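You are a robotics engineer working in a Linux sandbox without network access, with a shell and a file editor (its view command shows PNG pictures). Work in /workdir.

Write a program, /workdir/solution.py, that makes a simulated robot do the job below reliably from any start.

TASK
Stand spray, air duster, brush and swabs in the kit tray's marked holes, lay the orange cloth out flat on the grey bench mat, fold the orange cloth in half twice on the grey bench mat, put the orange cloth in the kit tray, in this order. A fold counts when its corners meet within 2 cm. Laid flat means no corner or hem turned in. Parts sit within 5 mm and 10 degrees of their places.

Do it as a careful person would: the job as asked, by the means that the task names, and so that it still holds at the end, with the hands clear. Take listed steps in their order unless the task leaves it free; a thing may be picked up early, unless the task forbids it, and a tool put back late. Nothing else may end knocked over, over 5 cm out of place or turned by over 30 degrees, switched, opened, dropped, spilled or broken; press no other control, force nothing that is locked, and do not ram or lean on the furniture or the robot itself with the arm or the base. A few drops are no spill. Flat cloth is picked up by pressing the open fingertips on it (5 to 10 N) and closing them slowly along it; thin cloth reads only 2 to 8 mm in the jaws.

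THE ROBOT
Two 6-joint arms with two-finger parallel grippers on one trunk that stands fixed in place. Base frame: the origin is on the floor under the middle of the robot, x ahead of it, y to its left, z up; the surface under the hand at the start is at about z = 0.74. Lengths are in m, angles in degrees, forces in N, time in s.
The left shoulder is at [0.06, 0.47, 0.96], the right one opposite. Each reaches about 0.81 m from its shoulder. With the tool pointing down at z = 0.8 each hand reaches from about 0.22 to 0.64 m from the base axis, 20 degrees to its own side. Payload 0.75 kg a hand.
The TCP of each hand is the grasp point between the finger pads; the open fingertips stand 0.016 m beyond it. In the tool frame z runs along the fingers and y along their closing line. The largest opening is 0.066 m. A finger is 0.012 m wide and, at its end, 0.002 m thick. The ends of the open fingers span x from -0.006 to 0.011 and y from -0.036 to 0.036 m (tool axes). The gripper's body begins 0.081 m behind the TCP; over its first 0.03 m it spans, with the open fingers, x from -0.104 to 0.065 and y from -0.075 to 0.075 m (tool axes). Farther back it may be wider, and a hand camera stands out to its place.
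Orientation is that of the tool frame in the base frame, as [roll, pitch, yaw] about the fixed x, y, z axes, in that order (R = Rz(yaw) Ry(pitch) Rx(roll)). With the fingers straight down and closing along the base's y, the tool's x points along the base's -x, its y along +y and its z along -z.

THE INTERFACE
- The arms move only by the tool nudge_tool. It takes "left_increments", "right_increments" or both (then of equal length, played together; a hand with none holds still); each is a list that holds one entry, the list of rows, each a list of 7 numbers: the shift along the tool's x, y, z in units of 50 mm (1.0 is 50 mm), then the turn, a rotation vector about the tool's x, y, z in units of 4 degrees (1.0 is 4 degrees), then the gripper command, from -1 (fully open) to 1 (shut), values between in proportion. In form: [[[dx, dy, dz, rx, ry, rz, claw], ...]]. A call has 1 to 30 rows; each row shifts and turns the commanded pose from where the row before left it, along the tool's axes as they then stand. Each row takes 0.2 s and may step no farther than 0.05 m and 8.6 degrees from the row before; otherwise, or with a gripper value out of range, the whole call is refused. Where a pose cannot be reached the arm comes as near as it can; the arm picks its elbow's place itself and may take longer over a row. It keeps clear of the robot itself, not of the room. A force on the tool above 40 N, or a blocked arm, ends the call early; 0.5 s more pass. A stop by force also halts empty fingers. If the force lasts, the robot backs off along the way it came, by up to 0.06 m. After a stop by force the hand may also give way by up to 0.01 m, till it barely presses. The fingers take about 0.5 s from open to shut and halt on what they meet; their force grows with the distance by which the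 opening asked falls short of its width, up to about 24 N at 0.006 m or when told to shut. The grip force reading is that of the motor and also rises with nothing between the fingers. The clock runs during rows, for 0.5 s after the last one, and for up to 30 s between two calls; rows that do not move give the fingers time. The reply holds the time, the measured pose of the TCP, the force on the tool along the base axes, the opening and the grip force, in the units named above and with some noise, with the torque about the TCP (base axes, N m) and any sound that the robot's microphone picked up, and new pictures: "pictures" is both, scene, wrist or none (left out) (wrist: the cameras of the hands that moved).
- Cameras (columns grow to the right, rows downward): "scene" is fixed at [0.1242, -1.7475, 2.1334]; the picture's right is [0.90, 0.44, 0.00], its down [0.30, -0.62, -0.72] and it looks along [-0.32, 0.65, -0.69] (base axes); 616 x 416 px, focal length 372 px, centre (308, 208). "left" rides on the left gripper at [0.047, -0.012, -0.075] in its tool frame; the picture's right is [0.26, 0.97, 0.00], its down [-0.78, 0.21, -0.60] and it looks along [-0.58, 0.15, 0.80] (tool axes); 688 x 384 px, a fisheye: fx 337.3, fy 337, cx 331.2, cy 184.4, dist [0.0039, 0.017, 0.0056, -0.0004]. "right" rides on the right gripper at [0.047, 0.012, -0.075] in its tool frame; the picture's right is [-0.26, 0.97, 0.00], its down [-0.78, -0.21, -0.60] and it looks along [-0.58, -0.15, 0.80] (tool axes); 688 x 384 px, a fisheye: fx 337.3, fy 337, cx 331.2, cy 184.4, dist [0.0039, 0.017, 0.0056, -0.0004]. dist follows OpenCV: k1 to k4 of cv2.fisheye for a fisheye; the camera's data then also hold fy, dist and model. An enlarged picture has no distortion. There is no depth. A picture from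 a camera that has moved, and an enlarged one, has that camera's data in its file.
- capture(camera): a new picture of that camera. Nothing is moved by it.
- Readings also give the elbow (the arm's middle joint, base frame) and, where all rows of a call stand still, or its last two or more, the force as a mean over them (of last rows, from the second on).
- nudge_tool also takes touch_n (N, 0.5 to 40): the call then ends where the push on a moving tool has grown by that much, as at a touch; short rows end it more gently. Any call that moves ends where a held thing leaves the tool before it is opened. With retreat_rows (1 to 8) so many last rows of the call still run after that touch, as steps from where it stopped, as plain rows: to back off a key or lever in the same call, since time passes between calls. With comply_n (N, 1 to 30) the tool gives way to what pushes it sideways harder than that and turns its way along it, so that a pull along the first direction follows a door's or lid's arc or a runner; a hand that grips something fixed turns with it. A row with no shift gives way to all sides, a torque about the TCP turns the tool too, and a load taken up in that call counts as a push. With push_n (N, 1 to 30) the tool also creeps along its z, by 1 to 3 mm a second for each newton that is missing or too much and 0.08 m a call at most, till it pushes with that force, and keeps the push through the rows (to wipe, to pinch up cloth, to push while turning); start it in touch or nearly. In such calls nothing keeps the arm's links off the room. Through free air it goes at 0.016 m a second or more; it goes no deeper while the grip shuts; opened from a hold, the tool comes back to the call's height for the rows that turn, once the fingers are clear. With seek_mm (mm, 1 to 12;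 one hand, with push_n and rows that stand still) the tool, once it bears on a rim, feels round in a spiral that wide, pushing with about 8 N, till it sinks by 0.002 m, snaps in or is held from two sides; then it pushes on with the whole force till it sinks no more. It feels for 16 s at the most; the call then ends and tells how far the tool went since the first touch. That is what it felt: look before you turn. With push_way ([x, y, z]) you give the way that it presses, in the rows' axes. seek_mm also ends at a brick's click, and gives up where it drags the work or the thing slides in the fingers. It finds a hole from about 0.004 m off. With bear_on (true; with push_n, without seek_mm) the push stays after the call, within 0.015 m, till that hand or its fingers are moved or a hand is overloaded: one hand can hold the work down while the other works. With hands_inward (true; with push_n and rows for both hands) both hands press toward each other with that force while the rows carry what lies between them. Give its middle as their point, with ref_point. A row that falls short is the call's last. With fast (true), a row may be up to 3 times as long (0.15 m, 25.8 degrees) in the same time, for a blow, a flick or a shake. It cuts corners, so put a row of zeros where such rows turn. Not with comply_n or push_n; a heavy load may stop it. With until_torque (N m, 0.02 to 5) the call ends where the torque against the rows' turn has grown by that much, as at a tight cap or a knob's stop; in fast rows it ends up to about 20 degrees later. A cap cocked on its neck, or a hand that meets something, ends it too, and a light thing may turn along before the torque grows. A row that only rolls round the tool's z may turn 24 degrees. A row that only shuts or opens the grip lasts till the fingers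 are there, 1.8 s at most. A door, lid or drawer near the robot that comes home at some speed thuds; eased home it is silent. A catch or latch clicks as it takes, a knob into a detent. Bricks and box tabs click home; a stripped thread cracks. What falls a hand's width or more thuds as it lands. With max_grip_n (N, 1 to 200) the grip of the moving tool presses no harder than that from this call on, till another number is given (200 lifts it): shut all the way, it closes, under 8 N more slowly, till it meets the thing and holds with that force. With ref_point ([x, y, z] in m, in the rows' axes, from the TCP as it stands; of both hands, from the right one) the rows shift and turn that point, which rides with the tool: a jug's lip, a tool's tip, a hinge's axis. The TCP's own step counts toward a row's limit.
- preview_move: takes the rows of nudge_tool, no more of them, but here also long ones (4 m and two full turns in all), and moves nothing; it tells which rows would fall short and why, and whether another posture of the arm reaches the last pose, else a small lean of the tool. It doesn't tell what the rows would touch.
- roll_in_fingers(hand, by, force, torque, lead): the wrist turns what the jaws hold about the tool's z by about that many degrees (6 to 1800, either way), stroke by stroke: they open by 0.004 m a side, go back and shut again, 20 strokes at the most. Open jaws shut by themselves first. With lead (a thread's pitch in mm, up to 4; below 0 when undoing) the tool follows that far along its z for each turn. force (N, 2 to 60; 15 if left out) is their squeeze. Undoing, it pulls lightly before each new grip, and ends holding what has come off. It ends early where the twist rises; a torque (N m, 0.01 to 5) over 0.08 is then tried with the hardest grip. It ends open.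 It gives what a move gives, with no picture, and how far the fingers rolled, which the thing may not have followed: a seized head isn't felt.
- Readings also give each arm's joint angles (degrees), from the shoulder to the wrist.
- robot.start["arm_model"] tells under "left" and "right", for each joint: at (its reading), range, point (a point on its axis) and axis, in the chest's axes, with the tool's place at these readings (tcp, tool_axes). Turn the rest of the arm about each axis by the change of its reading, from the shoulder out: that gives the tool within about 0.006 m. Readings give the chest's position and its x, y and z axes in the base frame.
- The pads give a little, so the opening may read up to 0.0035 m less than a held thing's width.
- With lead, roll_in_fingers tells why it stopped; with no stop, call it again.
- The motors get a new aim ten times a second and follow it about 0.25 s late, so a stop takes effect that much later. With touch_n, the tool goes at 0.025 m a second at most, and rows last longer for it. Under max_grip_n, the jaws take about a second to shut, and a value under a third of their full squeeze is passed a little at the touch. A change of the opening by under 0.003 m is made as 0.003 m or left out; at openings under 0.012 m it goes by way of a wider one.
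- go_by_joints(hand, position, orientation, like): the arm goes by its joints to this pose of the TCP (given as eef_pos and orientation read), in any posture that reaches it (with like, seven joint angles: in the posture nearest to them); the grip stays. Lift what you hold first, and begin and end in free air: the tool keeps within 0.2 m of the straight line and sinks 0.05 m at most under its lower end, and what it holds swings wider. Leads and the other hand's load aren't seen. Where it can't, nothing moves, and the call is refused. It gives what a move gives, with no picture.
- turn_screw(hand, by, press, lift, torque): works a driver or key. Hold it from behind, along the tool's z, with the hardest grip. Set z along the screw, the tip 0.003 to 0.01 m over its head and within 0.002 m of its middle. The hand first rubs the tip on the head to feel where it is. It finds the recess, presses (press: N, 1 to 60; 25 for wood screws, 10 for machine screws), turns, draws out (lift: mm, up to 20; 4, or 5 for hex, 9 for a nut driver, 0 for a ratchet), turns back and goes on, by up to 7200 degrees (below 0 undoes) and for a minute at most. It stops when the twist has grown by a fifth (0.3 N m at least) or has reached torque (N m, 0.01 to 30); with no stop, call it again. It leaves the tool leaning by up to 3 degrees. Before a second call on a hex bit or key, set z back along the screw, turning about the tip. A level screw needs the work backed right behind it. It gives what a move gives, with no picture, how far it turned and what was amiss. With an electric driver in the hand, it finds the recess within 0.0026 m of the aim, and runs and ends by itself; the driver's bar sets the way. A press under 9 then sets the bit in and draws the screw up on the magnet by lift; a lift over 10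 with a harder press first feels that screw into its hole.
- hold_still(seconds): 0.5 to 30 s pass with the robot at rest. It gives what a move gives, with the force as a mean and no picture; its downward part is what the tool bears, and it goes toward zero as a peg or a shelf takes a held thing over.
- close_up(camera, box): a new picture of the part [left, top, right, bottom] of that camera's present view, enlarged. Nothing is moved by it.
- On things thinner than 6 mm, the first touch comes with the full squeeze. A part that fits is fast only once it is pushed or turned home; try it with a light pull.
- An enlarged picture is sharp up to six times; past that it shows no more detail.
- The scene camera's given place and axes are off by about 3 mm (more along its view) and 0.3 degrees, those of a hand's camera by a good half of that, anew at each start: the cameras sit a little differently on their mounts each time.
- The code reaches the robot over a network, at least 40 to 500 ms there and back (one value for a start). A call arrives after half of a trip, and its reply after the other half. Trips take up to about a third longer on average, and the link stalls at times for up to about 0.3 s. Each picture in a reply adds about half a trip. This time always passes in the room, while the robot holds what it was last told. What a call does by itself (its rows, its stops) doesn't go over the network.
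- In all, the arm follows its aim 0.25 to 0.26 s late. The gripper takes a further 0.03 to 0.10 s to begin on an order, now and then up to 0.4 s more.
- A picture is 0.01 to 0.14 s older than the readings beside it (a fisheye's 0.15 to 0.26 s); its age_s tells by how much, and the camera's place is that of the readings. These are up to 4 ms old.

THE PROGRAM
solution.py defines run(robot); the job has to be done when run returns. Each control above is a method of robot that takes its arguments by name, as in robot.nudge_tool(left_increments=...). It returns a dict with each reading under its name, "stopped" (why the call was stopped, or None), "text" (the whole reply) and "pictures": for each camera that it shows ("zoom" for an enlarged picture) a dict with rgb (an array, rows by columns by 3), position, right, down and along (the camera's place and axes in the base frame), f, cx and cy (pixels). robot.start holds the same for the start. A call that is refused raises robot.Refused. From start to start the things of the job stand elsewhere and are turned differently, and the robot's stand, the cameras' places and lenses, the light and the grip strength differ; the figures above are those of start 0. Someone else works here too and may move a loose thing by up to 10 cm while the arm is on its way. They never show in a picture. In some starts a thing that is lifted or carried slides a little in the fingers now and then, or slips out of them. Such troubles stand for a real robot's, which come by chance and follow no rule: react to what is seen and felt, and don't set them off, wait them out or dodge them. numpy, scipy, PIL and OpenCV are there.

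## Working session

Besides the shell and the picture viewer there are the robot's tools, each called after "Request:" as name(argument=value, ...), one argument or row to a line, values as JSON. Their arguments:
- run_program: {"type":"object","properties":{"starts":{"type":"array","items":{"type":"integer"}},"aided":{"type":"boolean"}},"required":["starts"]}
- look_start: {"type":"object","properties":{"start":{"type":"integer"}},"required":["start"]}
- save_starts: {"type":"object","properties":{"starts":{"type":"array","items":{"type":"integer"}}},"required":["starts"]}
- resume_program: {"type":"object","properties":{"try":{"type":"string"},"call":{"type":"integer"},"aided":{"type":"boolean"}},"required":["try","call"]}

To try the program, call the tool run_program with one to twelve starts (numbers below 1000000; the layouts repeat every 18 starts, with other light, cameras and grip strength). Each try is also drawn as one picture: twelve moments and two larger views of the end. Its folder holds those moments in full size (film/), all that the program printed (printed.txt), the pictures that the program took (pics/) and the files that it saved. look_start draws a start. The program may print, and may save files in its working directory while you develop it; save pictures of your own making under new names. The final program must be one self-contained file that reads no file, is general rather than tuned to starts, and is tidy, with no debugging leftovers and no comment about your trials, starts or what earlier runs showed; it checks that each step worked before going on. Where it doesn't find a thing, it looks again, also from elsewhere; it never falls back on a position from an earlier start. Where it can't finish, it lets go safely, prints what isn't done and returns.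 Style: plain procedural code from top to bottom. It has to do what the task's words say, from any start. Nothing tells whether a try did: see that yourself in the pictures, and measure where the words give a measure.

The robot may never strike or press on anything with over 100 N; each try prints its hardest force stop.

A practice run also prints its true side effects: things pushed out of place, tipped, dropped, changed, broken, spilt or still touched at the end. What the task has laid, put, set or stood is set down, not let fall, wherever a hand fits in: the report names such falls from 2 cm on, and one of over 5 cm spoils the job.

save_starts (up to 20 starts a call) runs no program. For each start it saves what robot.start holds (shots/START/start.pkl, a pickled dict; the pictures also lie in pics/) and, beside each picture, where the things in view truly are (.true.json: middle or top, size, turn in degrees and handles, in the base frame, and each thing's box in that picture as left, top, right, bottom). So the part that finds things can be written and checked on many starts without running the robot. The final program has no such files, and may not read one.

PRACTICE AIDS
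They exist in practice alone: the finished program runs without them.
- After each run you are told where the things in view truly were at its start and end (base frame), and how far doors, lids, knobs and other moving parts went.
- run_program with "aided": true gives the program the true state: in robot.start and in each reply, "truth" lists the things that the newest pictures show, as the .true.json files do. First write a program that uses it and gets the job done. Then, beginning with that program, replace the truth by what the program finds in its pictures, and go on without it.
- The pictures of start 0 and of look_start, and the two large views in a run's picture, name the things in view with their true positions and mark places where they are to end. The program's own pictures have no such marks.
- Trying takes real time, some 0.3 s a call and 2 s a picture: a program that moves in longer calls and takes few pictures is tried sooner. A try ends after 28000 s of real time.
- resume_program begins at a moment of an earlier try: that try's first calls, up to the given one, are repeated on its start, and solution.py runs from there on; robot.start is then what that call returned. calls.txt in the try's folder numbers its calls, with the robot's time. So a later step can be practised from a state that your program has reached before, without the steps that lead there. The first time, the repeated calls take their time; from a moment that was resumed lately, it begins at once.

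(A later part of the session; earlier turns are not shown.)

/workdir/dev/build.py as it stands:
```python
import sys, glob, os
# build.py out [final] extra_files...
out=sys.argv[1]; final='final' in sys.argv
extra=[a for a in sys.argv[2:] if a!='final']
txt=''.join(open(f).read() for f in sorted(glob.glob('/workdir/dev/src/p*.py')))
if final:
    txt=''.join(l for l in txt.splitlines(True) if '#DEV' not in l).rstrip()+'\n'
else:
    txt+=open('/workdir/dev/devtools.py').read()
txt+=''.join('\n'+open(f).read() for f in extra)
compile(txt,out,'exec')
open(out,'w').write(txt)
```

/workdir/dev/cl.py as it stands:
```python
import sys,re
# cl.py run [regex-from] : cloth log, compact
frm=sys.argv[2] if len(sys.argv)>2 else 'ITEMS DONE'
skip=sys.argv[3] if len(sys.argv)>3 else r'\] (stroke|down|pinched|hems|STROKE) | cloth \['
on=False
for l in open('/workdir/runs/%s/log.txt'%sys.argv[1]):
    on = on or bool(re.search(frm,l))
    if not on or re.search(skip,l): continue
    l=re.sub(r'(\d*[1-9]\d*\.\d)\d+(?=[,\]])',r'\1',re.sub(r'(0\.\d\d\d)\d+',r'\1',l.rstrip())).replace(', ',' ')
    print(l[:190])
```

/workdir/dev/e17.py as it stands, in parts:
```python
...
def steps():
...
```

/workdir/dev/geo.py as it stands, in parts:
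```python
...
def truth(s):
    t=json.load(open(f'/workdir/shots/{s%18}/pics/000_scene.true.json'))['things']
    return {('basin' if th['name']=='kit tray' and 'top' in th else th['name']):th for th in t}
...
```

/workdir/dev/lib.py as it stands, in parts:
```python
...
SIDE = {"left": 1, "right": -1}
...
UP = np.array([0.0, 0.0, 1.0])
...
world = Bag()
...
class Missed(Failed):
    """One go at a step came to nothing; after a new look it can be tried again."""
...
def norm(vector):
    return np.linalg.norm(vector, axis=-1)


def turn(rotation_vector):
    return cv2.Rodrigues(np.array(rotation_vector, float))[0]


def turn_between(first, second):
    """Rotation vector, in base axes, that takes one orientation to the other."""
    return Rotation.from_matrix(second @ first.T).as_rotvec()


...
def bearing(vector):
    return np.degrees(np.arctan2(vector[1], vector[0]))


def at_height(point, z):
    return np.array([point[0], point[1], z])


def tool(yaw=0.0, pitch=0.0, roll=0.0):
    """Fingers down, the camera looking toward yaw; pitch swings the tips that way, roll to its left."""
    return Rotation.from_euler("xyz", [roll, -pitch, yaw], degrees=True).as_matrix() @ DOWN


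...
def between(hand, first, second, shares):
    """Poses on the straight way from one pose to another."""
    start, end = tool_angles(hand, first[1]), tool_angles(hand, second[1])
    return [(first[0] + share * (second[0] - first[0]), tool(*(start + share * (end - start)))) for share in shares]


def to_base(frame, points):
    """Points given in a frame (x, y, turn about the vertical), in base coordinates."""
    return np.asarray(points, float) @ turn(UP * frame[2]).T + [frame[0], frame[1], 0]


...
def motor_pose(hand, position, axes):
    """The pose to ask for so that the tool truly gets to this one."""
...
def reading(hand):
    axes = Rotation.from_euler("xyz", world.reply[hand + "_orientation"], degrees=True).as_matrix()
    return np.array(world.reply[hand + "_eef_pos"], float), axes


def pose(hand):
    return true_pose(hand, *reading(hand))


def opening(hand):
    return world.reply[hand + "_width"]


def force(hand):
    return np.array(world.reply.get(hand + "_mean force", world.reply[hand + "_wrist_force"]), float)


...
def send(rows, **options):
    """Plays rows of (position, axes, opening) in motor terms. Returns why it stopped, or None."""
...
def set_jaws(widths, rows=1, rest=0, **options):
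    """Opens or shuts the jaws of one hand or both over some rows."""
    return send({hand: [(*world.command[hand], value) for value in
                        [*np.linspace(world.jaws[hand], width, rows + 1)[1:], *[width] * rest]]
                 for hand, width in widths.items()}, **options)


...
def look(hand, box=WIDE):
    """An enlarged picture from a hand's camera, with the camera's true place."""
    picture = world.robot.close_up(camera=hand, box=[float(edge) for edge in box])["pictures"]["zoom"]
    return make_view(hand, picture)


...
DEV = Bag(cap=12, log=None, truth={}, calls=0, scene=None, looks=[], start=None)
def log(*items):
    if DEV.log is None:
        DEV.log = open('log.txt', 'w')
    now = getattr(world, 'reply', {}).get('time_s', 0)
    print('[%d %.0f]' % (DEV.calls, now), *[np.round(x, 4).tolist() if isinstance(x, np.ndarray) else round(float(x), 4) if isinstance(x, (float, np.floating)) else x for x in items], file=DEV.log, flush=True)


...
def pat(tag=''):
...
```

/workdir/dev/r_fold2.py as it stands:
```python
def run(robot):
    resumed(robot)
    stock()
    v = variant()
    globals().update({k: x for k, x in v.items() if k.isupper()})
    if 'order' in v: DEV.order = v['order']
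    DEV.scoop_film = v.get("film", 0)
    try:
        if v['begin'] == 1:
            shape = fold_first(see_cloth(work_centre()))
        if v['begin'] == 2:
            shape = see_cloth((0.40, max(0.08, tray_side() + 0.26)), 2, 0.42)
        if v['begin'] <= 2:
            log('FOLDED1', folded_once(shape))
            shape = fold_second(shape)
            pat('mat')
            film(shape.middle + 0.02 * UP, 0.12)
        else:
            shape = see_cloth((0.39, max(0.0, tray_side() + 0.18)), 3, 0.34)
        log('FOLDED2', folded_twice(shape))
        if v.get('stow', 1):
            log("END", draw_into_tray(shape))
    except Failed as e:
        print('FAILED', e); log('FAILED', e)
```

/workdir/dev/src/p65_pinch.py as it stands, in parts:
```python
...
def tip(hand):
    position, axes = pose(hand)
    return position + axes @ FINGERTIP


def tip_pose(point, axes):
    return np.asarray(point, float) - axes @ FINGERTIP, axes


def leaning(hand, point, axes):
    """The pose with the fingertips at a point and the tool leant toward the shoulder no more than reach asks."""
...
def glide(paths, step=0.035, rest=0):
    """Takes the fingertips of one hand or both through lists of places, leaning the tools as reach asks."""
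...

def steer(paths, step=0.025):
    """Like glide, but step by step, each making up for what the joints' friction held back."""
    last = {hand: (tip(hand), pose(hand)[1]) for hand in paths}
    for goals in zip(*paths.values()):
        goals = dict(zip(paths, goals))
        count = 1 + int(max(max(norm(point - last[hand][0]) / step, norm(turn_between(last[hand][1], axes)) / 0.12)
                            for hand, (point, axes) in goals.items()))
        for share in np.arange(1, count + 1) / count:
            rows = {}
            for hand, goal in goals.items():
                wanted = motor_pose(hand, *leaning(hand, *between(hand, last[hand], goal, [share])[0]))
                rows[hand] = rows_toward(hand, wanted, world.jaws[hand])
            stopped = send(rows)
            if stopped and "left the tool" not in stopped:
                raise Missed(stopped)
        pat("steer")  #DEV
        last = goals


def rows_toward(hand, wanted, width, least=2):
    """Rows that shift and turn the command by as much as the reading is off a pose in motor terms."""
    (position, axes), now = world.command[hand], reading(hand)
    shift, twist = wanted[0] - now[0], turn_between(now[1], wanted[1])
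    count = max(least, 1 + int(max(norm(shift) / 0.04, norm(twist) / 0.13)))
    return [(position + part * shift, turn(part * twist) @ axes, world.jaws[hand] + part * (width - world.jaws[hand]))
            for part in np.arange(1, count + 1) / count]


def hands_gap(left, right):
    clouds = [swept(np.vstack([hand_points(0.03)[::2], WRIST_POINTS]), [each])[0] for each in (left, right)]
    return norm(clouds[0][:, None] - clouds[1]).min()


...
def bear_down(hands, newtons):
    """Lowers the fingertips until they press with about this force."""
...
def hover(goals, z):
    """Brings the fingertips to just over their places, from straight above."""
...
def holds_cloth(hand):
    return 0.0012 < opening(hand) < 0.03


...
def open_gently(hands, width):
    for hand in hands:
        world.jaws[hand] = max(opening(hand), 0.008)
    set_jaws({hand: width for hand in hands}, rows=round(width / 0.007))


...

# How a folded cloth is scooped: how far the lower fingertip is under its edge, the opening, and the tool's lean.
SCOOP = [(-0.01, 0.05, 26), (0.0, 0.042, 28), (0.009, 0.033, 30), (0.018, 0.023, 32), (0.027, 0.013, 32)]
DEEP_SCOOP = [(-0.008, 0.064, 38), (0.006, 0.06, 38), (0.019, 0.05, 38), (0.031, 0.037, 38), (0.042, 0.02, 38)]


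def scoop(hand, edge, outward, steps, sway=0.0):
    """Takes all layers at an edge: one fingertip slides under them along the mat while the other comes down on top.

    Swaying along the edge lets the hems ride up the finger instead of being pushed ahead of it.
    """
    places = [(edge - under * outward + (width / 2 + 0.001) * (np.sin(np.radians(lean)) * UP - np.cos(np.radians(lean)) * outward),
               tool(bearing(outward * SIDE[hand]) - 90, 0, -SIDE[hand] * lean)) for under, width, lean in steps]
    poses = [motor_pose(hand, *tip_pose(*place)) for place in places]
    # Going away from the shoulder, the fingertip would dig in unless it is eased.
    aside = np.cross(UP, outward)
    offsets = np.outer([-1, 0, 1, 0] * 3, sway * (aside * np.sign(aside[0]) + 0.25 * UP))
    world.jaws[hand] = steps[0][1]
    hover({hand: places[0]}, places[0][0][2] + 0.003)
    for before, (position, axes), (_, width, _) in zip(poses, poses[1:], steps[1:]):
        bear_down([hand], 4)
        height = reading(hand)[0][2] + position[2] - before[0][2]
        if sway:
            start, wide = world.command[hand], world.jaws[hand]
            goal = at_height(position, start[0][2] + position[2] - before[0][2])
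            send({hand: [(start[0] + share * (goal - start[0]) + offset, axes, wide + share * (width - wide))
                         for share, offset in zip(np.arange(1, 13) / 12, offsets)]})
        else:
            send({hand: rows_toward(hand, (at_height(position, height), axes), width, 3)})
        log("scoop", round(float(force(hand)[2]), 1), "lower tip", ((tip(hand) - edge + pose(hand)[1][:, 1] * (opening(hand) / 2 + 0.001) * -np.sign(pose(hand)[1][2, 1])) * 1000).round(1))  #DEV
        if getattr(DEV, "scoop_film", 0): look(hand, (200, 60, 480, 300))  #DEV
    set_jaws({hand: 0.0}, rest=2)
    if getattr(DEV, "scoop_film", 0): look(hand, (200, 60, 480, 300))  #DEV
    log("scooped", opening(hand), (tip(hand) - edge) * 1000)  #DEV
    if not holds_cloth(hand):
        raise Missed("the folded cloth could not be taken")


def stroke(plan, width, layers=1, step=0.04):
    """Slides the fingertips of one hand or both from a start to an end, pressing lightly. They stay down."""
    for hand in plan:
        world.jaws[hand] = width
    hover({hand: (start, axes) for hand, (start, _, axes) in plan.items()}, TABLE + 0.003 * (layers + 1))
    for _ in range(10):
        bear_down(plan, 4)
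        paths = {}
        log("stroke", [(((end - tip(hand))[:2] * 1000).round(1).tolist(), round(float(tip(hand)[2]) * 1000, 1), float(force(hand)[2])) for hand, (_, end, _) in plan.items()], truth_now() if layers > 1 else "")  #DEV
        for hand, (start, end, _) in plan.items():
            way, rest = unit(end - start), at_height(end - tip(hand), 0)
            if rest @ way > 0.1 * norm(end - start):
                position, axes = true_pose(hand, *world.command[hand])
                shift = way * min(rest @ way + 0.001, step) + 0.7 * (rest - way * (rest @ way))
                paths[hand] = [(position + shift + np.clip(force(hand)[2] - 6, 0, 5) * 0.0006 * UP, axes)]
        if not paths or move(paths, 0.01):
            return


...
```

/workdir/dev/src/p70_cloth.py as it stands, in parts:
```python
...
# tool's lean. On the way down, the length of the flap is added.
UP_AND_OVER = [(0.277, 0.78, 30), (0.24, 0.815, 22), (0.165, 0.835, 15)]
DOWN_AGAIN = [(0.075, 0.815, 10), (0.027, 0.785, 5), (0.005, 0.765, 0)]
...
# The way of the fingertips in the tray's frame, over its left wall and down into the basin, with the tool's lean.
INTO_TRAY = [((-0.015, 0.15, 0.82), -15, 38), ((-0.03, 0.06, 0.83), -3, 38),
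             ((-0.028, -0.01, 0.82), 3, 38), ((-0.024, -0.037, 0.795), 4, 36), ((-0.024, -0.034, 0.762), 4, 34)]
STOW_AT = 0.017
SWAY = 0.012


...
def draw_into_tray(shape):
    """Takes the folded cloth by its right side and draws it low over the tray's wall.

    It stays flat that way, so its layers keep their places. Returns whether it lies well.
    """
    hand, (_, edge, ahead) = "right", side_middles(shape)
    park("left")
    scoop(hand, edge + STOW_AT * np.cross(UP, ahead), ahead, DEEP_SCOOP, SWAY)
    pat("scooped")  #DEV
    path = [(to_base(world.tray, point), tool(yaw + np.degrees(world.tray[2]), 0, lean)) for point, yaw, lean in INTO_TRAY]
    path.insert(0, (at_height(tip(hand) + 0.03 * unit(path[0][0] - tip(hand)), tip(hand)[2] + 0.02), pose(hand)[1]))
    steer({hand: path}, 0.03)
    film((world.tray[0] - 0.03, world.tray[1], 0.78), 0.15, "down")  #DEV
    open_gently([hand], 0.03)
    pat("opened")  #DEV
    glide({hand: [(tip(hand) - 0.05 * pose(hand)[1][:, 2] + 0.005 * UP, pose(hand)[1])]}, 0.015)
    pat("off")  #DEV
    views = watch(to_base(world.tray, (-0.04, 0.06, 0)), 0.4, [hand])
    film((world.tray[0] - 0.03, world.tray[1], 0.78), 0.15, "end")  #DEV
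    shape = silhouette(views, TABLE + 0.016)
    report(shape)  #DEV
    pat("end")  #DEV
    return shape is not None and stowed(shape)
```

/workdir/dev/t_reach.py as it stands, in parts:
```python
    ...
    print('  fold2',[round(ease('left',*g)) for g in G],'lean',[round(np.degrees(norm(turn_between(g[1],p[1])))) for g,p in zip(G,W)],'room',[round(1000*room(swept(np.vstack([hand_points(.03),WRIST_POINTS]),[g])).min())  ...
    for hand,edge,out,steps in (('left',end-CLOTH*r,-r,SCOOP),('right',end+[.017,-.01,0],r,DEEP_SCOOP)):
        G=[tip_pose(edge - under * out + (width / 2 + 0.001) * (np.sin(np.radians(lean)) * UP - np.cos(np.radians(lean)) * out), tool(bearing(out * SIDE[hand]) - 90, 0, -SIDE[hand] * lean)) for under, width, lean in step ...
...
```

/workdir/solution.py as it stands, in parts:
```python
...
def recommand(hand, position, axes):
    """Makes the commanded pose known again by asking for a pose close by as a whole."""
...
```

```bash
cd /workdir && cp -r dev/src dev/src_1300 && python3 - <<'EOF'
import re
p='dev/src/p65_pinch.py'; s=open(p).read()
old=s[s.index("def steer(paths"):s.index("def hands_gap")]
new='''def steer(paths, step=0.025):
    """Like glide, but step by step, each making up for what the joints' friction held back."""
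    last = {hand: (tip(hand), pose(hand)[1]) for hand in paths}
    for goals in zip(*paths.values()):
        goals = dict(zip(paths, goals))
        count = 1 + int(max(max(norm(point - last[hand][0]) / step, norm(turn_between(last[hand][1], axes)) / 0.12)
                            for hand, (point, axes) in goals.items()))
        for share in np.arange(1, count + 1) / count:
            stopped = send(rows_toward({hand: motor_pose(hand, *leaning(hand, *between(hand, last[hand], goal, [share])[0]))
                                        for hand, goal in goals.items()}))
            if stopped and "left the tool" not in stopped:
                raise Missed(stopped)
        pat("steer")  #DEV
        last = goals


def rows_toward(wanted, least=2):
    """Rows that shift and turn each hand's command by as much as its reading is off a pose in motor terms."""
    offsets = {hand: (position - reading(hand)[0], turn_between(reading(hand)[1], axes))
               for hand, (position, axes) in wanted.items()}
    count = max(least, *(1 + int(max(norm(shift) / 0.04, norm(twist) / 0.13)) for shift, twist in offsets.values()))
    return {hand: [(world.command[hand][0] + part * shift, turn(part * twist) @ world.command[hand][1], world.jaws[hand])
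                   for part in np.arange(1, count + 1) / count] for hand, (shift, twist) in offsets.items()}


'''
s=s.replace(old,new)
old=s[s.index("# How a folded cloth is scooped"):s.index("def stroke(plan")]
new='''# How a folded cloth is scooped: how far the lower fingertip is under its edge, the opening, and the tool's lean.
SCOOP = [(-0.012, 0.055, 56), (0.0, 0.055, 56), (0.012, 0.052, 56), (0.023, 0.036, 52), (0.032, 0.014, 47)]
DEEP_SCOOP = [(-0.012, 0.064, 57), (0.0, 0.064, 57), (0.013, 0.064, 57), (0.025, 0.056, 56), (0.035, 0.038, 52), (0.043, 0.02, 47)]
SWAY = 0.012


def scoop(hand, edge, outward, steps):
    """Takes all layers at an edge: one fingertip slides under them along the mat while the other comes down on top.

    Swaying along the edge lets the hems ride up the finger instead of being pushed ahead of it.
    """
    places = [(edge - under * outward + (width / 2 + 0.001) * (np.sin(np.radians(lean)) * UP - np.cos(np.radians(lean)) * outward),
               tool(bearing(outward * SIDE[hand]) - 90, 0, -SIDE[hand] * lean)) for under, width, lean in steps]
    poses = [motor_pose(hand, *tip_pose(*place)) for place in places]
    # Going away from the shoulder, the fingertip would dig in unless it is eased.
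    aside = np.cross(UP, outward)
    sways = np.outer([-1, 0, 1, 0] * 3, SWAY * (aside * np.sign(aside[0]) + 0.25 * UP))
    world.jaws[hand] = steps[0][1]
    hover({hand: places[0]}, places[0][0][2] + 0.003)
    for before, (position, axes), (_, width, _) in zip(poses, poses[1:], steps[1:]):
        bear_down([hand], 4)
        height = reading(hand)[0][2] + position[2] - before[0][2]
        rows = rows_toward({hand: (at_height(position, height), axes)}, len(sways))[hand]
        widths = np.linspace(world.jaws[hand], width, len(sways) + 1)[1:]
        send({hand: [(row[0] + sway, row[1], width) for row, sway, width in zip(rows, sways, widths)]})
        log("scoop", round(float(force(hand)[2]), 1), "lower tip", ((tip(hand) - edge + pose(hand)[1][:, 1] * (opening(hand) / 2 + 0.001) * -np.sign(pose(hand)[1][2, 1])) * 1000).round(1))  #DEV
        pat("step")  #DEV
        if getattr(DEV, "scoop_film", 0): look(hand, (200, 60, 480, 300))  #DEV
    set_jaws({hand: 0.0}, rest=2)
    if getattr(DEV, "scoop_film", 0): look(hand, (200, 60, 480, 300))  #DEV
    log("scooped", opening(hand), (tip(hand) - edge) * 1000)  #DEV
    if not holds_cloth(hand):
        raise Missed("the folded cloth could not be taken")


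'''
s=s.replace(old,new)
open(p,'w').write(s)
p='dev/src/p70_cloth.py'; s=open(p).read()
s=s.replace("UP_AND_OVER = [(0.277, 0.78, 30)","UP_AND_OVER = [(0.277, 0.78, 38)")
s=s.replace("STOW_AT = 0.017\nSWAY = 0.012\n","STOW_AT = 0.022\n")
s=s.replace("DEEP_SCOOP, SWAY)","DEEP_SCOOP)")
s=s.replace('''INTO_TRAY = [((-0.015, 0.15, 0.82), -15, 38), ((-0.03, 0.06, 0.83), -3, 38),
             ((-0.028, -0.01, 0.82), 3, 38), ((-0.024, -0.037, 0.795), 4, 36), ((-0.024, -0.034, 0.762), 4, 34)]''',
'''INTO_TRAY = [((-0.015, 0.15, 0.82), -15, 44), ((-0.03, 0.06, 0.83), -3, 44),
             ((-0.028, -0.005, 0.82), 3, 44), ((-0.024, -0.03, 0.795), 4, 42), ((-0.024, -0.028, 0.765), 4, 40)]''')
s=s.replace('''    open_gently([hand], 0.03)
    pat("opened")  #DEV
    glide({hand: [(tip(hand) - 0.05 * pose(hand)[1][:, 2] + 0.005 * UP, pose(hand)[1])]}, 0.015)
''','''    open_gently([hand], 0.044)
    pat("opened")  #DEV
    steer({hand: [(to_base(world.tray, (-0.02, -0.085, 0.803)), pose(hand)[1])]}, 0.02)
''')
open(p,'w').write(s)
EOF
grep -n "rows_toward" dev/src/*.py; sed -n 286,296p runs/111_start12/calls.txt | cut -c1-150; head -3 runs/111_start12/calls.txt | cut -c1-200
```

```text
dev/src/p65_pinch.py:63:            stopped = send(rows_toward({hand: motor_pose(hand, *leaning(hand, *between(hand, last[hand], goal, [share])[0]))
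dev/src/p65_pinch.py:71:def rows_toward(wanted, least=2):
dev/src/p65_pinch.py:220:        rows = rows_toward({hand: (at_height(position, height), axes)}, len(sways))[hand]
286 425.3 s nudge_tool
287 426.4 s nudge_tool
288 433.1 s nudge_tool
289 434.9 s nudge_tool
290 441.0 s nudge_tool
291 441.2 s close_up
292 441.6 s close_up
293 446.0 s nudge_tool
294 447.4 s nudge_tool
295 448.3 s nudge_tool
296 449.2 s nudge_tool
1 1.4 s nudge_tool
2 1.7 s close_up
3 2.1 s close_up
```

```bash
cd /workdir && printf '%s\n' "dict(begin=2, film=1, LEAD=0)" > dev/queue.txt && python3 dev/build.py solution.py dev/r_fold2.py
```

```text
(no output)
```

Request:
resume_program(
  try="111_start12",
  call=292,
  aided=true,
)

```text
start 12: the program crashed; ended at 447 s after 7 calls; force stops 0; side effects: none; picture: runs/112_start12/film.png
truly, at the start (base frame, m): screen spray bottle middle [0.428, 0.122, 0.795], turned -157.0 degrees; air duster can middle [0.564, 0.149, 0.802], turned 89.0 degrees; keyboard brush middle [0.396, 0.191, 0.788], turned -76.0 degrees; swab tube middle [0.319, 0.071, 0.783], turned 22.0 degrees; orange cloth middle [0.421, -0.092, 0.76], its own corners [[0.321, -0.07, 0.767], [0.424, -0.109, 0.743], [0.498, -0.231, 0.743], [0.48, 0.042, 0.743]], 36% lying open; grey bench mat top [0.534, -0.148, 0.74], turned -90.0 degrees; kit tray top [0.365, -0.39, 0.744], turned -90.0 degrees; kit tray middle [0.405, -0.39, 0.757], turned -90.0 degrees
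truly, at the end (base frame, m): screen spray bottle middle [0.521, -0.313, 0.799], turned -140.0 degrees; air duster can middle [0.521, -0.367, 0.806], turned 4.0 degrees; keyboard brush middle [0.522, -0.422, 0.792], turned 40.0 degrees; swab tube middle [0.521, -0.468, 0.787], turned 34.0 degrees; orange cloth middle [0.39, 0.055, 0.746], its own corners [[0.463, 0.208, 0.743], [0.463, -0.107, 0.743], [0.464, -0.103, 0.749], [0.466, 0.212, 0.748]], 51% lying open; grey bench mat top [0.534, -0.148, 0.74], turned -90.0 degrees; kit tray top [0.365, -0.39, 0.744], turned -90.0 degrees
Traceback (most recent call last):
  File "solution.py", line 2408, in run
    shape = see_cloth((0.40, max(0.08, tray_side() + 0.26)), 2, 0.42)
  File "solution.py", line 1645, in see_cloth
    report(shape)  #DEV
    ~~~~~~^^^^^^^
  File "solution.py", line 2358, in report
    c = mine(t['own_corners'])
  File "solution.py", line 2309, in mine
    return to_base(gauge()[0], np.asarray(points, float) - gauge()[1])
                   ~~~~~^^
  File "solution.py", line 2303, in gauge
    DEV.gauge = (world.tray[0], world.tray[1], world.mat[2]), at_height(DEV.truth['kit tray']['centre'], 0) - [0, 0.0012, 0]
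                                                                        ~~~~~~~~~^^^^^^^^^^^^
KeyError: 'kit tray'
```

```bash
cd /workdir && python3 dev/cl.py 112_start12 "VARIANT" | grep -v TRUE | cut -c1-170
```

```text
[2 444] VARIANT dict(begin=2 film=1 LEAD=0)
[5 446] SEEN cover 0.53 mid [392 57] sides [156 317 155 317] diag [351 356] bends [80 70 73 76] dent 1 bulge 5 turn 0
```

```bash
cd /workdir && python3 - <<'EOF'
p='dev/devtools.py'; s=open(p).read()
s=s.replace("""        DEV.gauge = (world.tray[0]""","""        if 'kit tray' not in DEV.truth: DEV.truth['kit tray'] = {'centre': np.add(DEV.truth['basin']['top'], (0.04, 0, 0))}
        DEV.gauge = (world.tray[0]""")
open(p,'w').write(s)
EOF
printf '%s\n' "dict(begin=2, film=1, LEAD=0)" > dev/queue.txt && python3 dev/build.py solution.py dev/r_fold2.py
```

```text
(no output)
```

Request:
resume_program(
  try="111_start12",
  call=292,
  aided=true,
)

```text
start 12: the program ran to its end; ended at 577 s after 95 calls; force stops 1, the hardest at 45 N; side effects: none; picture: runs/113_start12/film.png
truly, at the start (base frame, m): screen spray bottle middle [0.428, 0.122, 0.795], turned -157.0 degrees; air duster can middle [0.564, 0.149, 0.802], turned 89.0 degrees; keyboard brush middle [0.396, 0.191, 0.788], turned -76.0 degrees; swab tube middle [0.319, 0.071, 0.783], turned 22.0 degrees; orange cloth middle [0.421, -0.092, 0.76], its own corners [[0.321, -0.07, 0.767], [0.424, -0.109, 0.743], [0.498, -0.231, 0.743], [0.48, 0.042, 0.743]], 36% lying open; grey bench mat top [0.534, -0.148, 0.74], turned -90.0 degrees; kit tray top [0.365, -0.39, 0.744], turned -90.0 degrees; kit tray middle [0.405, -0.39, 0.757], turned -90.0 degrees
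truly, at the end (base frame, m): screen spray bottle middle [0.521, -0.313, 0.799], turned -140.0 degrees; air duster can middle [0.521, -0.367, 0.806], turned 4.0 degrees; keyboard brush middle [0.522, -0.422, 0.792], turned 40.0 degrees; swab tube middle [0.521, -0.468, 0.787], turned 34.0 degrees; orange cloth middle [0.369, -0.382, 0.76], its own corners [[0.44, -0.395, 0.768], [0.427, -0.478, 0.747], [0.432, -0.48, 0.752], [0.427, -0.481, 0.763]], 27% lying open; grey bench mat top [0.534, -0.148, 0.74], turned -90.0 degrees; kit tray top [0.365, -0.39, 0.744], turned -90.0 degrees; kit tray middle [0.405, -0.39, 0.757], turned -90.0 degrees; key cap middle [0.325, -0.627, 0.757], turned 0.0 degrees; key cap middle [0.365, -0.627, 0.757], turned -90.0 degrees; key cap middle [0.405, -0.627, 0.757], turned -90.0 degrees; key cap middle [0.325, -0.665, 0.757], turned -90.0 degrees; key cap middle [0.445, -0.627, 0.757], turned -90.0 degrees; key cap middle [0.365, -0.665, 0.757], turned -90.0 degrees; key cap middle [0.405, -0.665, 0.757], turned 0.0 degrees; key cap middle [0.485, -0.627, 0.757], turned -90.0 degrees
```

```bash
cd /workdir && python3 dev/cl.py 113_start12 "VARIANT" | grep -v TRUE | cut -c1-170
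```

```text
[2 444] VARIANT dict(begin=2 film=1 LEAD=0)
[5 446] SEEN cover 0.53 mid [393 57] sides [155 318 157 317] diag [350 357] bends [80 71 70 77] dent 1 bulge 6 turn 0
[5 446] FOLDED1 True
[5 446] STRIP upper-lower right [1 4 6] left [3 4 5] ORDER [1 2 3 0]
[5 446] STRIP upper-lower right [1 4 6] left [3 4 5] ORDER [1 2 3 0]
[5 446] ends [0.391 0.217 0.74] [0.39 -0.103 0.74]
[10 459] scoop 12.4 lower tip [7.7 8.4 0.0]
[10 459] PAT step K [467 55 746] x [-1 0 2 -1] y [-160 -155 160 155] z [3 9 8 3] SPREAD 319 0.51 0.754 tips [[400 210 763] [388 -244 945]]
[12 463] scoop 21.8 lower tip [7.7 8.1 -0.2]
[12 463] PAT step K [467 55 746] x [-1 0 2 -1] y [-160 -155 160 155] z [3 9 8 3] SPREAD 319 0.51 0.754 tips [[400 211 762] [388 -244 945]]
[14 463] STOP stopped in row 4 (left hand): the force on the tool passed its limit at 45 N (the readings are from after the stop); the commanded pose is now the measured 
[14 465] scoop 5.0 lower tip [8.0 8.4 -0.1]
[14 465] PAT step K [467 55 746] x [-1 0 2 -1] y [-160 -155 160 155] z [3 9 8 3] SPREAD 319 0.51 0.754 tips [[400 212 760] [387 -244 945]]
[16 468] scoop -0.9 lower tip [2.1 -30.1 1.8]
[16 468] PAT step K [460 54 746] x [6 7 -4 -9] y [-159 -155 158 156] z [3 9 8 3] SPREAD 317 0.49 0.759 tips [[393 182 748] [387 -244 945]]
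[19 475] scooped 0.006 [1.6 -35.6 7.5]
[19 475] PAT scooped K [459 54 746] x [7 8 -5 -10] y [-159 -155 159 156] z [3 9 8 3] SPREAD 318 0.49 0.761 tips [[393 182 748] [387 -244 945]]
[21 478] PAT steer K [459 50 761] x [7 8 -6 -10] y [-154 -150 153 151] z [3 9 40 33] SPREAD 308 0.47 0.791 tips [[391 174 778] [387 -244 945]]
[24 481] PAT steer K [462 24 783] x [4 5 2 -10] y [-128 -124 110 143] z [3 9 87 74] SPREAD 272 0.43 0.828 tips [[393 136 817] [387 -244 945]]
[27 485] PAT steer K [465 -25 779] x [1 2 -4 1] y [-80 -76 67 89] z [3 9 96 49] SPREAD 168 0.38 0.846 tips [[394 62 834] [387 -244 945]]
[28 485] flap [10.0 10.0 10.0 9.0 9.0 8.0 16.0 16.0 16.0 15.0 12.0 9.0]
[31 489] PAT steer K [463 -60 767] x [3 4 -7 -1] y [-44 -40 20 64] z [3 9 70 26] SPREAD 109 0.33 0.827 tips [[393 -17 815] [387 -244 945]]
[33 491] PAT steer K [466 -78 761] x [1 2 -4 2] y [-27 -23 -3 54] z [3 9 47 24] SPREAD 81 0.3 0.799 tips [[394 -66 788] [387 -244 945]]
[34 492] PAT steer K [465 -84 757] x [1 2 -7 3] y [-20 -16 -14 51] z [3 9 31 25] SPREAD 71 0.29 0.793 tips [[391 -84 762] [387 -244 945]]
[36 495] PAT opened K [465 -86 754] x [1 2 -5 3] y [-19 -15 -17 51] z [3 9 20 25] SPREAD 70 0.29 0.793 tips [[392 -85 762] [387 -244 945]]
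[37 497] PAT off K [465 -86 754] x [1 2 -5 3] y [-19 -15 -17 51] z [3 9 19 25] SPREAD 70 0.29 0.791 tips [[390 -105 798] [387 -244 945]]
[40 504] PAT steer K [465 -86 754] x [1 2 -5 3] y [-19 -15 -17 51] z [3 9 19 25] SPREAD 70 0.29 0.781 tips [[353 -40 765] [388 -244 945]]
[44 508] PAT steer K [465 -86 754] x [1 2 -5 3] y [-19 -15 -17 51] z [3 9 19 25] SPREAD 70 0.29 0.784 tips [[348 -102 761] [388 -244 945]]
[47 513] SEEN cover 0.29 mid [396 -13] sides [152 184 159 154] diag [242 216] bends [73 67 62 52] dent 0 bulge 8 turn -2
[47 513] PAT mat K [465 -86 754] x [1 2 -5 3] y [-19 -15 -17 51] z [3 9 19 25] SPREAD 70 0.29 0.784 tips [[370 72 972] [370 -123 976]]
[48 513] FOLDED2 False
[53 525] scoop 3.1 lower tip [10.1 -2.7 -0.1]
[53 525] PAT step K [465 -86 754] x [0 2 -5 3] y [-19 -15 -17 51] z [3 8 19 25] SPREAD 70 0.29 0.784 tips [[316 301 1021] [421 -88 768]]
[56 530] scoop 3.2 lower tip [2.0 12.0 -0.3]
[56 530] PAT step K [461 -85 753] x [-6 3 -3 7] y [-18 -15 -18 51] z [3 7 16 25] SPREAD 70 0.28 0.784 tips [[315 301 1022] [413 -73 768]]
[58 533] scoop 4.5 lower tip [2.0 23.7 -0.3]
[58 533] PAT step K [459 -82 753] x [-9 2 -1 9] y [-15 -15 -19 49] z [3 6 18 25] SPREAD 67 0.28 0.784 tips [[315 301 1022] [413 -64 764]]
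[60 537] scoop 7.8 lower tip [2.1 33.8 -0.5]
[60 537] PAT step K [456 -79 755] x [-12 2 -1 12] y [-13 -14 -20 47] z [3 7 24 26] SPREAD 67 0.27 0.784 tips [[315 302 1022] [413 -58 755]]
[62 541] scoop 10.3 lower tip [2.2 44.2 -0.7]
[62 541] PAT step K [456 -76 756] x [-14 1 -1 13] y [-10 -14 -20 44] z [3 5 31 25] SPREAD 64 0.26 0.785 tips [[315 302 1022] [413 -52 747]]
[65 543] scooped 0.009 [1.8 52.1 6.7]
[65 543] PAT scooped K [455 -75 758] x [-14 0 1 14] y [-10 -14 -17 42] z [3 5 38 25] SPREAD 60 0.26 0.785 tips [[315 302 1022] [412 -51 747]]
[67 546] PAT steer K [448 -104 770] x [-17 -2 3 16] y [-10 -16 -18 44] z [11 18 53 36] SPREAD 63 0.26 0.798 tips [[315 302 1022] [408 -81 763]]
[73 552] PAT steer K [426 -268 827] x [-23 -5 1 28] y [-6 -16 -17 40] z [70 79 116 84] SPREAD 68 0.22 0.859 tips [[315 302 1022] [394 -238 822]]
[77 557] PAT steer K [417 -350 835] x [-22 -4 4 22] y [-13 -19 -17 49] z [80 87 127 86] SPREAD 75 0.22 0.875 tips [[315 302 1022] [380 -329 831]]
[80 560] PAT steer K [420 -411 823] x [-21 -3 5 18] y [-14 -20 -16 49] z [68 76 117 71] SPREAD 74 0.23 0.86 tips [[315 302 1022] [380 -393 820]]
[82 563] PAT steer K [425 -435 800] x [-20 -4 6 17] y [-15 -20 -15 50] z [46 53 92 48] SPREAD 74 0.25 0.839 tips [[315 302 1022] [385 -417 796]]
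[84 565] PAT steer K [427 -439 774] x [-21 -3 7 17] y [-14 -20 -13 46] z [16 26 65 27] SPREAD 71 0.25 0.808 tips [[315 302 1022] [388 -420 766]]
[86 568] PAT opened K [427 -445 760] x [-16 -3 4 16] y [-11 -15 -26 52] z [7 7 40 28] SPREAD 79 0.26 0.813 tips [[315 302 1022] [386 -419 765]]
[90 572] PAT steer K [435 -456 758] x [-4 1 -4 8] y [-20 -21 -23 64] z [7 12 23 28] SPREAD 86 0.27 0.805 tips [[315 302 1022] [389 -473 802]]
[90 572] PAT off K [435 -456 758] x [-4 1 -4 8] y [-20 -21 -23 64] z [7 12 23 28] SPREAD 86 0.27 0.805 tips [[315 302 1022] [389 -473 802]]
[93 576] SEEN cover 0.29 mid [376 -375] sides [113 201 162 162] diag [230 221] bends [54 82 73 49] dent 3 bulge 18 turn 0
[93 576] PAT end K [435 -456 758] x [-4 1 -4 8] y [-20 -21 -23 64] z [7 12 23 28] SPREAD 86 0.27 0.805 tips [[315 302 1022] [301 -406 1032]]
[93 576] END False
```

```bash
cd /workdir && cat > dev/e42.py <<'EOF'
PUSH = 2
NROWS = 8
def scoop(hand, edge, outward, steps):
    places = [(edge - under * outward + (width / 2 + 0.001) * (np.sin(np.radians(lean)) * UP - np.cos(np.radians(lean)) * outward),
               tool(bearing(outward * SIDE[hand]) - 90, 0, -SIDE[hand] * lean)) for under, width, lean in steps]
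    poses = [motor_pose(hand, *tip_pose(*place)) for place in places]
    aside = np.cross(UP, outward)
    sways = np.outer([-1, 0, 1, 0] * (NROWS // 4), SWAY * (aside * np.sign(aside[0]) + 0.15 * UP))
    world.jaws[hand] = steps[0][1]
    hover({hand: places[0]}, places[0][0][2] + 0.003)
    lower = lambda: ((tip(hand) - edge + pose(hand)[1][:, 1] * (opening(hand) / 2 + 0.001) * -np.sign(pose(hand)[1][2, 1])) * 1000).round(1)
    log("hover", force(hand), lower())
    send({hand: [(*world.command[hand], world.jaws[hand])] * 4}, push_n=PUSH, push_way=(-world.command[hand][1][2]).tolist())
    log("pushed", force(hand), lower(), world.reply['time_s'])
    for before, (position, axes), (under, width, _) in zip(poses, poses[1:], steps[1:]):
        height = reading(hand)[0][2] + position[2] - before[0][2]
        rows = rows_toward({hand: (at_height(position, height), axes)}, len(sways))[hand]
        widths = np.linspace(world.jaws[hand], width, len(sways) + 1)[1:]
        send({hand: [(row[0] + sway, row[1], width) for row, sway, width in zip(rows, sways, widths)]},
             push_n=PUSH, push_way=(-world.command[hand][1][2]).tolist())
        log("scoop", under, force(hand), "lower tip", lower(), 'cmd-read', (world.command[hand][0] - reading(hand)[0]) * 1000)
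        pat("step")
        if getattr(DEV, "scoop_film", 0): look(hand, (200, 60, 480, 300))
    set_jaws({hand: 0.0}, rest=2)
    if getattr(DEV, "scoop_film", 0): look(hand, (200, 60, 480, 300))
    log("scooped", opening(hand), (tip(hand) - edge) * 1000)
    if not holds_cloth(hand):
        raise Missed("the folded cloth could not be taken")
    steer({hand: [(tip(hand) + 0.012 * UP, pose(hand)[1])]})
    log('lifted', 'cmd-read', (world.command[hand][0] - reading(hand)[0]) * 1000)
    recommand(hand, *reading(hand))
    log('resynced', (tip(hand) - edge) * 1000, opening(hand))
EOF
printf '%s\n' "dict(begin=2, film=1, LEAD=0, SWAY=0.006)" > dev/queue.txt && python3 dev/build.py solution.py dev/e42.py dev/r_fold2.py
```

```text
(no output)
```

Request:
resume_program(
  try="111_start12",
  call=292,
  aided=true,
)

```text
start 12: the program ran to its end; ended at 582 s after 100 calls; force stops 0; side effects: none; picture: runs/114_start12/film.png
truly, at the start (base frame, m): screen spray bottle middle [0.428, 0.122, 0.795], turned -157.0 degrees; air duster can middle [0.564, 0.149, 0.802], turned 89.0 degrees; keyboard brush middle [0.396, 0.191, 0.788], turned -76.0 degrees; swab tube middle [0.319, 0.071, 0.783], turned 22.0 degrees; orange cloth middle [0.421, -0.092, 0.76], its own corners [[0.321, -0.07, 0.767], [0.424, -0.109, 0.743], [0.498, -0.231, 0.743], [0.48, 0.042, 0.743]], 36% lying open; grey bench mat top [0.534, -0.148, 0.74], turned -90.0 degrees; kit tray top [0.365, -0.39, 0.744], turned -90.0 degrees; kit tray middle [0.405, -0.39, 0.757], turned -90.0 degrees
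truly, at the end (base frame, m): screen spray bottle middle [0.521, -0.313, 0.799], turned -140.0 degrees; air duster can middle [0.521, -0.367, 0.806], turned 4.0 degrees; keyboard brush middle [0.522, -0.422, 0.792], turned 40.0 degrees; swab tube middle [0.521, -0.468, 0.787], turned 34.0 degrees; orange cloth middle [0.363, -0.395, 0.76], its own corners [[0.438, -0.461, 0.767], [0.419, -0.458, 0.747], [0.434, -0.465, 0.747], [0.433, -0.478, 0.757]], 26% lying open; grey bench mat top [0.534, -0.148, 0.74], turned -90.0 degrees; kit tray top [0.365, -0.39, 0.744], turned -90.0 degrees; kit tray middle [0.405, -0.39, 0.757], turned -90.0 degrees; key cap middle [0.325, -0.627, 0.757], turned 0.0 degrees; key cap middle [0.365, -0.627, 0.757], turned -90.0 degrees; key cap middle [0.405, -0.627, 0.757], turned -90.0 degrees; key cap middle [0.325, -0.665, 0.757], turned -90.0 degrees; key cap middle [0.445, -0.627, 0.757], turned -90.0 degrees; key cap middle [0.365, -0.665, 0.757], turned -90.0 degrees; key cap middle [0.405, -0.665, 0.757], turned 0.0 degrees; key cap middle [0.485, -0.627, 0.757], turned -90.0 degrees
```

```bash
cd /workdir && python3 dev/cl.py 114_start12 "VARIANT" 'zzz' | grep -v "TRUE\| cloth " | cut -c1-190
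```

```text
[2 444] VARIANT dict(begin=2 film=1 LEAD=0 SWAY=0.006)
[5 446] SEEN cover 0.53 mid [393 57] sides [155 318 157 317] diag [350 357] bends [80 71 70 77] dent 1 bulge 6 turn 0
[5 446] FOLDED1 True
[5 446] STRIP upper-lower right [1 4 6] left [3 4 5] ORDER [1 2 3 0]
[5 446] STRIP upper-lower right [1 4 6] left [3 4 5] ORDER [1 2 3 0]
[5 446] ends [0.391 0.217 0.74] [0.39 -0.103 0.74]
[9 456] hover [-5.9 4.6 8.5] [-0.9 12.6 -0.1]
[10 458] pushed [-4.6 3.3 5.4] [-0.8 12.5 -0.0] 457.6
[11 460] scoop 0.0 [-0.6 2.0 1.9] lower tip [6.1 4.3 1.8] cmd-read [-0.526 -6.4 1.4]
[11 460] PAT step K [467 55 746] x [-1 0 2 -1] y [-160 -155 160 155] z [3 9 8 3] SPREAD 319 0.51 0.754 tips [[398 206 765] [387 -244 944]]
[13 463] scoop 0.012 [1.7 -0.2 -0.7] lower tip [-1.3 -16.4 3.3] cmd-read [1.1 -1.8 0.006]
[13 463] PAT step K [463 56 746] x [3 4 0 -7] y [-161 -157 160 157] z [3 9 8 3] SPREAD 321 0.51 0.759 tips [[390 186 765] [387 -244 944]]
[15 465] scoop 0.023 [-9.0 8.1 16.0] lower tip [-1.9 -21.8 1.6] cmd-read [2.5 -3.3 1.3]
[15 465] PAT step K [463 56 746] x [3 4 1 -7] y [-160 -156 161 156] z [3 9 7 3] SPREAD 321 0.51 0.763 tips [[390 184 757] [387 -244 944]]
[17 469] scoop 0.032 [-0.1 0.0 5.6] lower tip [1.6 -33.3 1.8] cmd-read [1.1 -2.2 1.6]
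[17 469] PAT step K [462 56 746] x [4 5 0 -10] y [-160 -156 161 156] z [3 9 7 3] SPREAD 321 0.5 0.768 tips [[393 179 747] [387 -244 944]]
[20 475] scooped 0.007 [1.3 -38.7 7.0]
[21 477] PAT steer K [461 56 745] x [5 6 -1 -10] y [-160 -156 160 156] z [3 9 4 3] SPREAD 321 0.5 0.773 tips [[392 179 752] [387 -244 944]]
[21 477] lifted cmd-read [1.9 -2.3 9.0]
[22 478] resynced [-0.684 -37.9 9.8] 0.007
[22 478] PAT scooped K [461 56 745] x [5 6 0 -10] y [-160 -156 160 156] z [3 9 5 3] SPREAD 321 0.5 0.771 tips [[391 180 750] [387 -244 944]]
[24 480] PAT steer K [455 55 750] x [11 13 -7 -18] y [-160 -154 161 152] z [3 9 20 7] SPREAD 321 0.49 0.802 tips [[389 172 778] [387 -244 944]]
[27 484] PAT steer K [450 43 776] x [16 18 -9 -25] y [-147 -141 147 141] z [3 9 73 57] SPREAD 295 0.43 0.845 tips [[392 136 817] [387 -244 944]]
[30 487] PAT steer K [459 -2 788] x [7 9 0 -16] y [-103 -97 98 102] z [3 9 101 80] SPREAD 206 0.33 0.864 tips [[391 61 834] [387 -244 944]]
[31 487] flap [29.0 28.0 28.0 27.0 26.0 26.0 33.0 33.0 33.0 33.0 33.0 33.0]
[34 491] PAT steer K [461 -36 782] x [5 7 5 -17] y [-69 -63 57 76] z [3 9 91 65] SPREAD 146 0.29 0.845 tips [[390 1 815] [387 -244 943]]
[36 493] PAT steer K [462 -66 770] x [5 7 4 -16] y [-39 -33 14 58] z [3 9 72 38] SPREAD 99 0.27 0.813 tips [[390 -45 783] [387 -244 943]]
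[37 494] PAT steer K [461 -80 766] x [6 7 1 -13] y [-25 -21 -3 48] z [3 9 61 29] SPREAD 75 0.25 0.801 tips [[390 -67 765] [387 -244 943]]
[39 502] PAT opened K [463 -96 768] x [3 4 1 -8] y [-9 -5 0 13] z [3 9 52 49] SPREAD 24 0.25 0.795 tips [[391 -70 764] [387 -244 943]]
[40 504] PAT off K [464 -105 754] x [2 3 1 -6] y [1 5 -11 6] z [3 8 17 26] SPREAD 19 0.26 0.773 tips [[385 -102 785] [387 -244 943]]
[43 510] PAT steer K [464 -105 754] x [2 3 1 -6] y [1 5 -11 6] z [3 8 17 26] SPREAD 19 0.26 0.773 tips [[347 -40 764] [387 -244 943]]
[47 515] PAT steer K [465 -107 753] x [1 3 0 -4] y [2 6 -10 1] z [3 8 17 25] SPREAD 16 0.27 0.774 tips [[344 -105 766] [387 -244 943]]
[50 520] SEEN cover 0.27 mid [392 -36] sides [154 159 159 158] diag [227 218] bends [81 80 57 77] dent 1 bulge 9 turn 0
[50 520] PAT mat K [465 -107 753] x [1 3 0 -4] y [2 6 -10 1] z [3 8 17 25] SPREAD 16 0.27 0.774 tips [[372 74 966] [368 -123 976]]
[51 520] FOLDED2 True
[55 528] hover [-9.3 -10.9 13.7] [-1.4 -13.5 -0.2]
[56 530] pushed [-4.6 -4.6 6.8] [-1.0 -13.3 -0.3] 530.0
[57 532] scoop 0.0 [-0.4 -0.1 1.2] lower tip [5.1 1.6 0.5] cmd-read [1.2 2.3 1.7]
[57 532] PAT step K [465 -107 753] x [1 3 0 -4] y [2 6 -10 1] z [3 8 17 25] SPREAD 16 0.27 0.774 tips [[319 300 1017] [416 -101 769]]
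[59 535] scoop 0.013 [-0.9 -6.7 5.8] lower tip [5.6 3.7 -0.3] cmd-read [-4.3 11.0 2.7]
[59 535] PAT step K [465 -107 753] x [1 3 0 -4] y [2 6 -10 1] z [3 8 17 25] SPREAD 16 0.27 0.774 tips [[319 300 1016] [418 -99 768]]
[61 538] scoop 0.025 [-5.9 -9.1 11.6] lower tip [-2.4 29.1 -0.6] cmd-read [-1.1 7.2 3.6]
[61 538] PAT step K [463 -106 752] x [-4 3 2 -2] y [2 7 -9 0] z [3 7 15 25] SPREAD 16 0.27 0.773 tips [[319 300 1016] [409 -76 764]]
[63 540] scoop 0.035 [-1.6 -2.6 5.5] lower tip [-1.3 35.5 -0.6] cmd-read [1.4 5.9 3.0]
[63 540] PAT step K [461 -106 752] x [-4 3 2 0] y [3 6 -10 0] z [3 6 14 25] SPREAD 16 0.27 0.777 tips [[319 300 1017] [410 -72 756]]
[65 544] scoop 0.043 [-7.1 -9.2 15.6] lower tip [0.6 45.9 -0.4] cmd-read [2.2 3.1 3.3]
[65 544] PAT step K [461 -106 755] x [-10 4 4 2] y [4 3 -11 3] z [3 6 18 34] SPREAD 20 0.26 0.787 tips [[319 300 1017] [412 -67 748]]
[68 546] scooped 0.011 [1.3 54.2 6.2]
[69 547] PAT steer K [461 -105 760] x [-12 4 4 3] y [4 1 -10 5] z [3 12 27 40] SPREAD 21 0.25 0.786 tips [[319 301 1017] [411 -67 750]]
[69 547] lifted cmd-read [3.0 2.3 13.5]
[70 548] resynced [-0.309 53.9 9.5] 0.010
[70 548] PAT scooped K [460 -105 760] x [-12 4 4 3] y [4 1 -11 5] z [3 12 27 40] SPREAD 21 0.25 0.786 tips [[319 301 1017] [411 -67 750]]
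[72 550] PAT steer K [456 -138 768] x [-12 4 3 5] y [8 -1 -13 6] z [3 20 37 54] SPREAD 25 0.25 0.799 tips [[319 301 1017] [408 -100 762]]
[78 557] PAT steer K [421 -289 821] x [-20 -3 4 18] y [11 -6 -13 8] z [53 71 90 111] SPREAD 38 0.2 0.857 tips [[319 301 1017] [394 -239 819]]
[82 562] PAT steer K [419 -370 834] x [-18 1 4 14] y [6 -8 -12 15] z [63 82 102 128] SPREAD 33 0.2 0.868 tips [[319 301 1017] [379 -328 831]]
[85 565] PAT steer K [423 -432 826] x [-19 1 7 11] y [2 -8 -11 18] z [55 74 93 121] SPREAD 33 0.2 0.861 tips [[319 301 1017] [380 -394 821]]
[87 568] PAT steer K [432 -452 800] x [-17 3 5 10] y [3 -6 -13 15] z [27 49 70 94] SPREAD 29 0.22 0.834 tips [[319 301 1017] [385 -418 796]]
[89 570] PAT steer K [432 -453 775] x [-16 4 4 8] y [1 -7 -11 17] z [7 24 43 66] SPREAD 28 0.23 0.806 tips [[319 301 1017] [385 -419 766]]
[91 572] PAT opened K [434 -462 761] x [-12 2 2 8] y [6 -1 -12 6] z [7 12 27 39] SPREAD 22 0.25 0.795 tips [[319 301 1017] [385 -417 764]]
[95 577] PAT steer K [435 -463 754] x [-12 3 2 7] y [7 1 -12 5] z [7 7 17 27] SPREAD 24 0.26 0.787 tips [[319 301 1018] [390 -474 802]]
[95 577] PAT off K [435 -463 754] x [-12 3 2 7] y [7 1 -12 5] z [7 7 17 27] SPREAD 24 0.26 0.787 tips [[319 301 1018] [390 -474 802]]
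[98 581] SEEN cover 0.27 mid [369 -395] sides [140 169 161 154] diag [222 217] bends [73 60 62 72] dent 0 bulge 13 turn 7
[98 581] PAT end K [435 -463 754] x [-12 3 2 7] y [7 1 -12 5] z [7 7 17 27] SPREAD 24 0.26 0.787 tips [[319 301 1018] [302 -407 1032]]
[98 581] END True
```

```bash
cd /workdir && ls runs/114_start12/looks; sed -n '338,346p' runs/114_start12/calls.txt; cat dev/looks.py
```

```text
0004_left.pkl
0005_right.pkl
0012_left.pkl
0014_left.pkl
0016_left.pkl
0018_left.pkl
0020_left.pkl
0031_right.pkl
0038_scene.pkl
0041_scene.pkl
0049_left.pkl
0050_right.pkl
0051_scene.pkl
0058_right.pkl
0060_right.pkl
0062_right.pkl
0064_right.pkl
0066_right.pkl
0068_right.pkl
0090_scene.pkl
0097_right.pkl
0098_scene.pkl
338 511.3 s nudge_tool
339 512.5 s nudge_tool
340 513.6 s nudge_tool
341 514.9 s nudge_tool
342 519.6 s nudge_tool
343 519.9 s close_up
344 520.3 s close_up
345 520.7 s close_up
346 523.2 s nudge_tool
# looks.py run cols size calls...   montage of saved looks
import sys, glob, pickle, cv2, numpy as np
cols,size=int(sys.argv[1]),int(sys.argv[2]); ims=[]; run=None
for a in sys.argv[3:]:
    if 'start' in a: run=a; continue
    fs=sorted(glob.glob('/workdir/runs/%s/looks/*.pkl'%run))
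    if '-' in a:
        lo,hi=a.split(':')[0].split('-'); cam=a.split(':')[1] if ':' in a else ''
        fs=[f for f in fs if int(lo)<=int(f.split('/')[-1][:4])<=int(hi) and cam in f.split('/')[-1]]
    else: fs=[f for f in fs if int(f.split('/')[-1][:4])==int(a)]
    for f in fs:
        d=pickle.load(open(f,'rb')); im=cv2.imdecode(d['png'],1)
        if im.shape[1]>im.shape[0]:
            c=(im.shape[1]-im.shape[0])//2; im=im[:,c:c+im.shape[0]]
        im=cv2.resize(im,(size,size),interpolation=cv2.INTER_AREA)
        cv2.putText(im,'%s %s %s'%(run.split('start')[1],f.split('/')[-1][:6],d.get('tag','')),(4,16),0,0.5,(0,255,255),1,cv2.LINE_AA); ims.append(im)
ims+=[np.zeros_like(ims[0])]*(-len(ims)%cols)
cv2.imwrite('/workdir/pics/m.png',np.vstack([np.hstack(ims[i:i+cols]) for i in range(0,len(ims),cols)]))
```

```bash
cd /workdir && python3 dev/looks.py 4 400 114_start12 49 50 58 62 64 66 68 97
```

```text
(no output)
```

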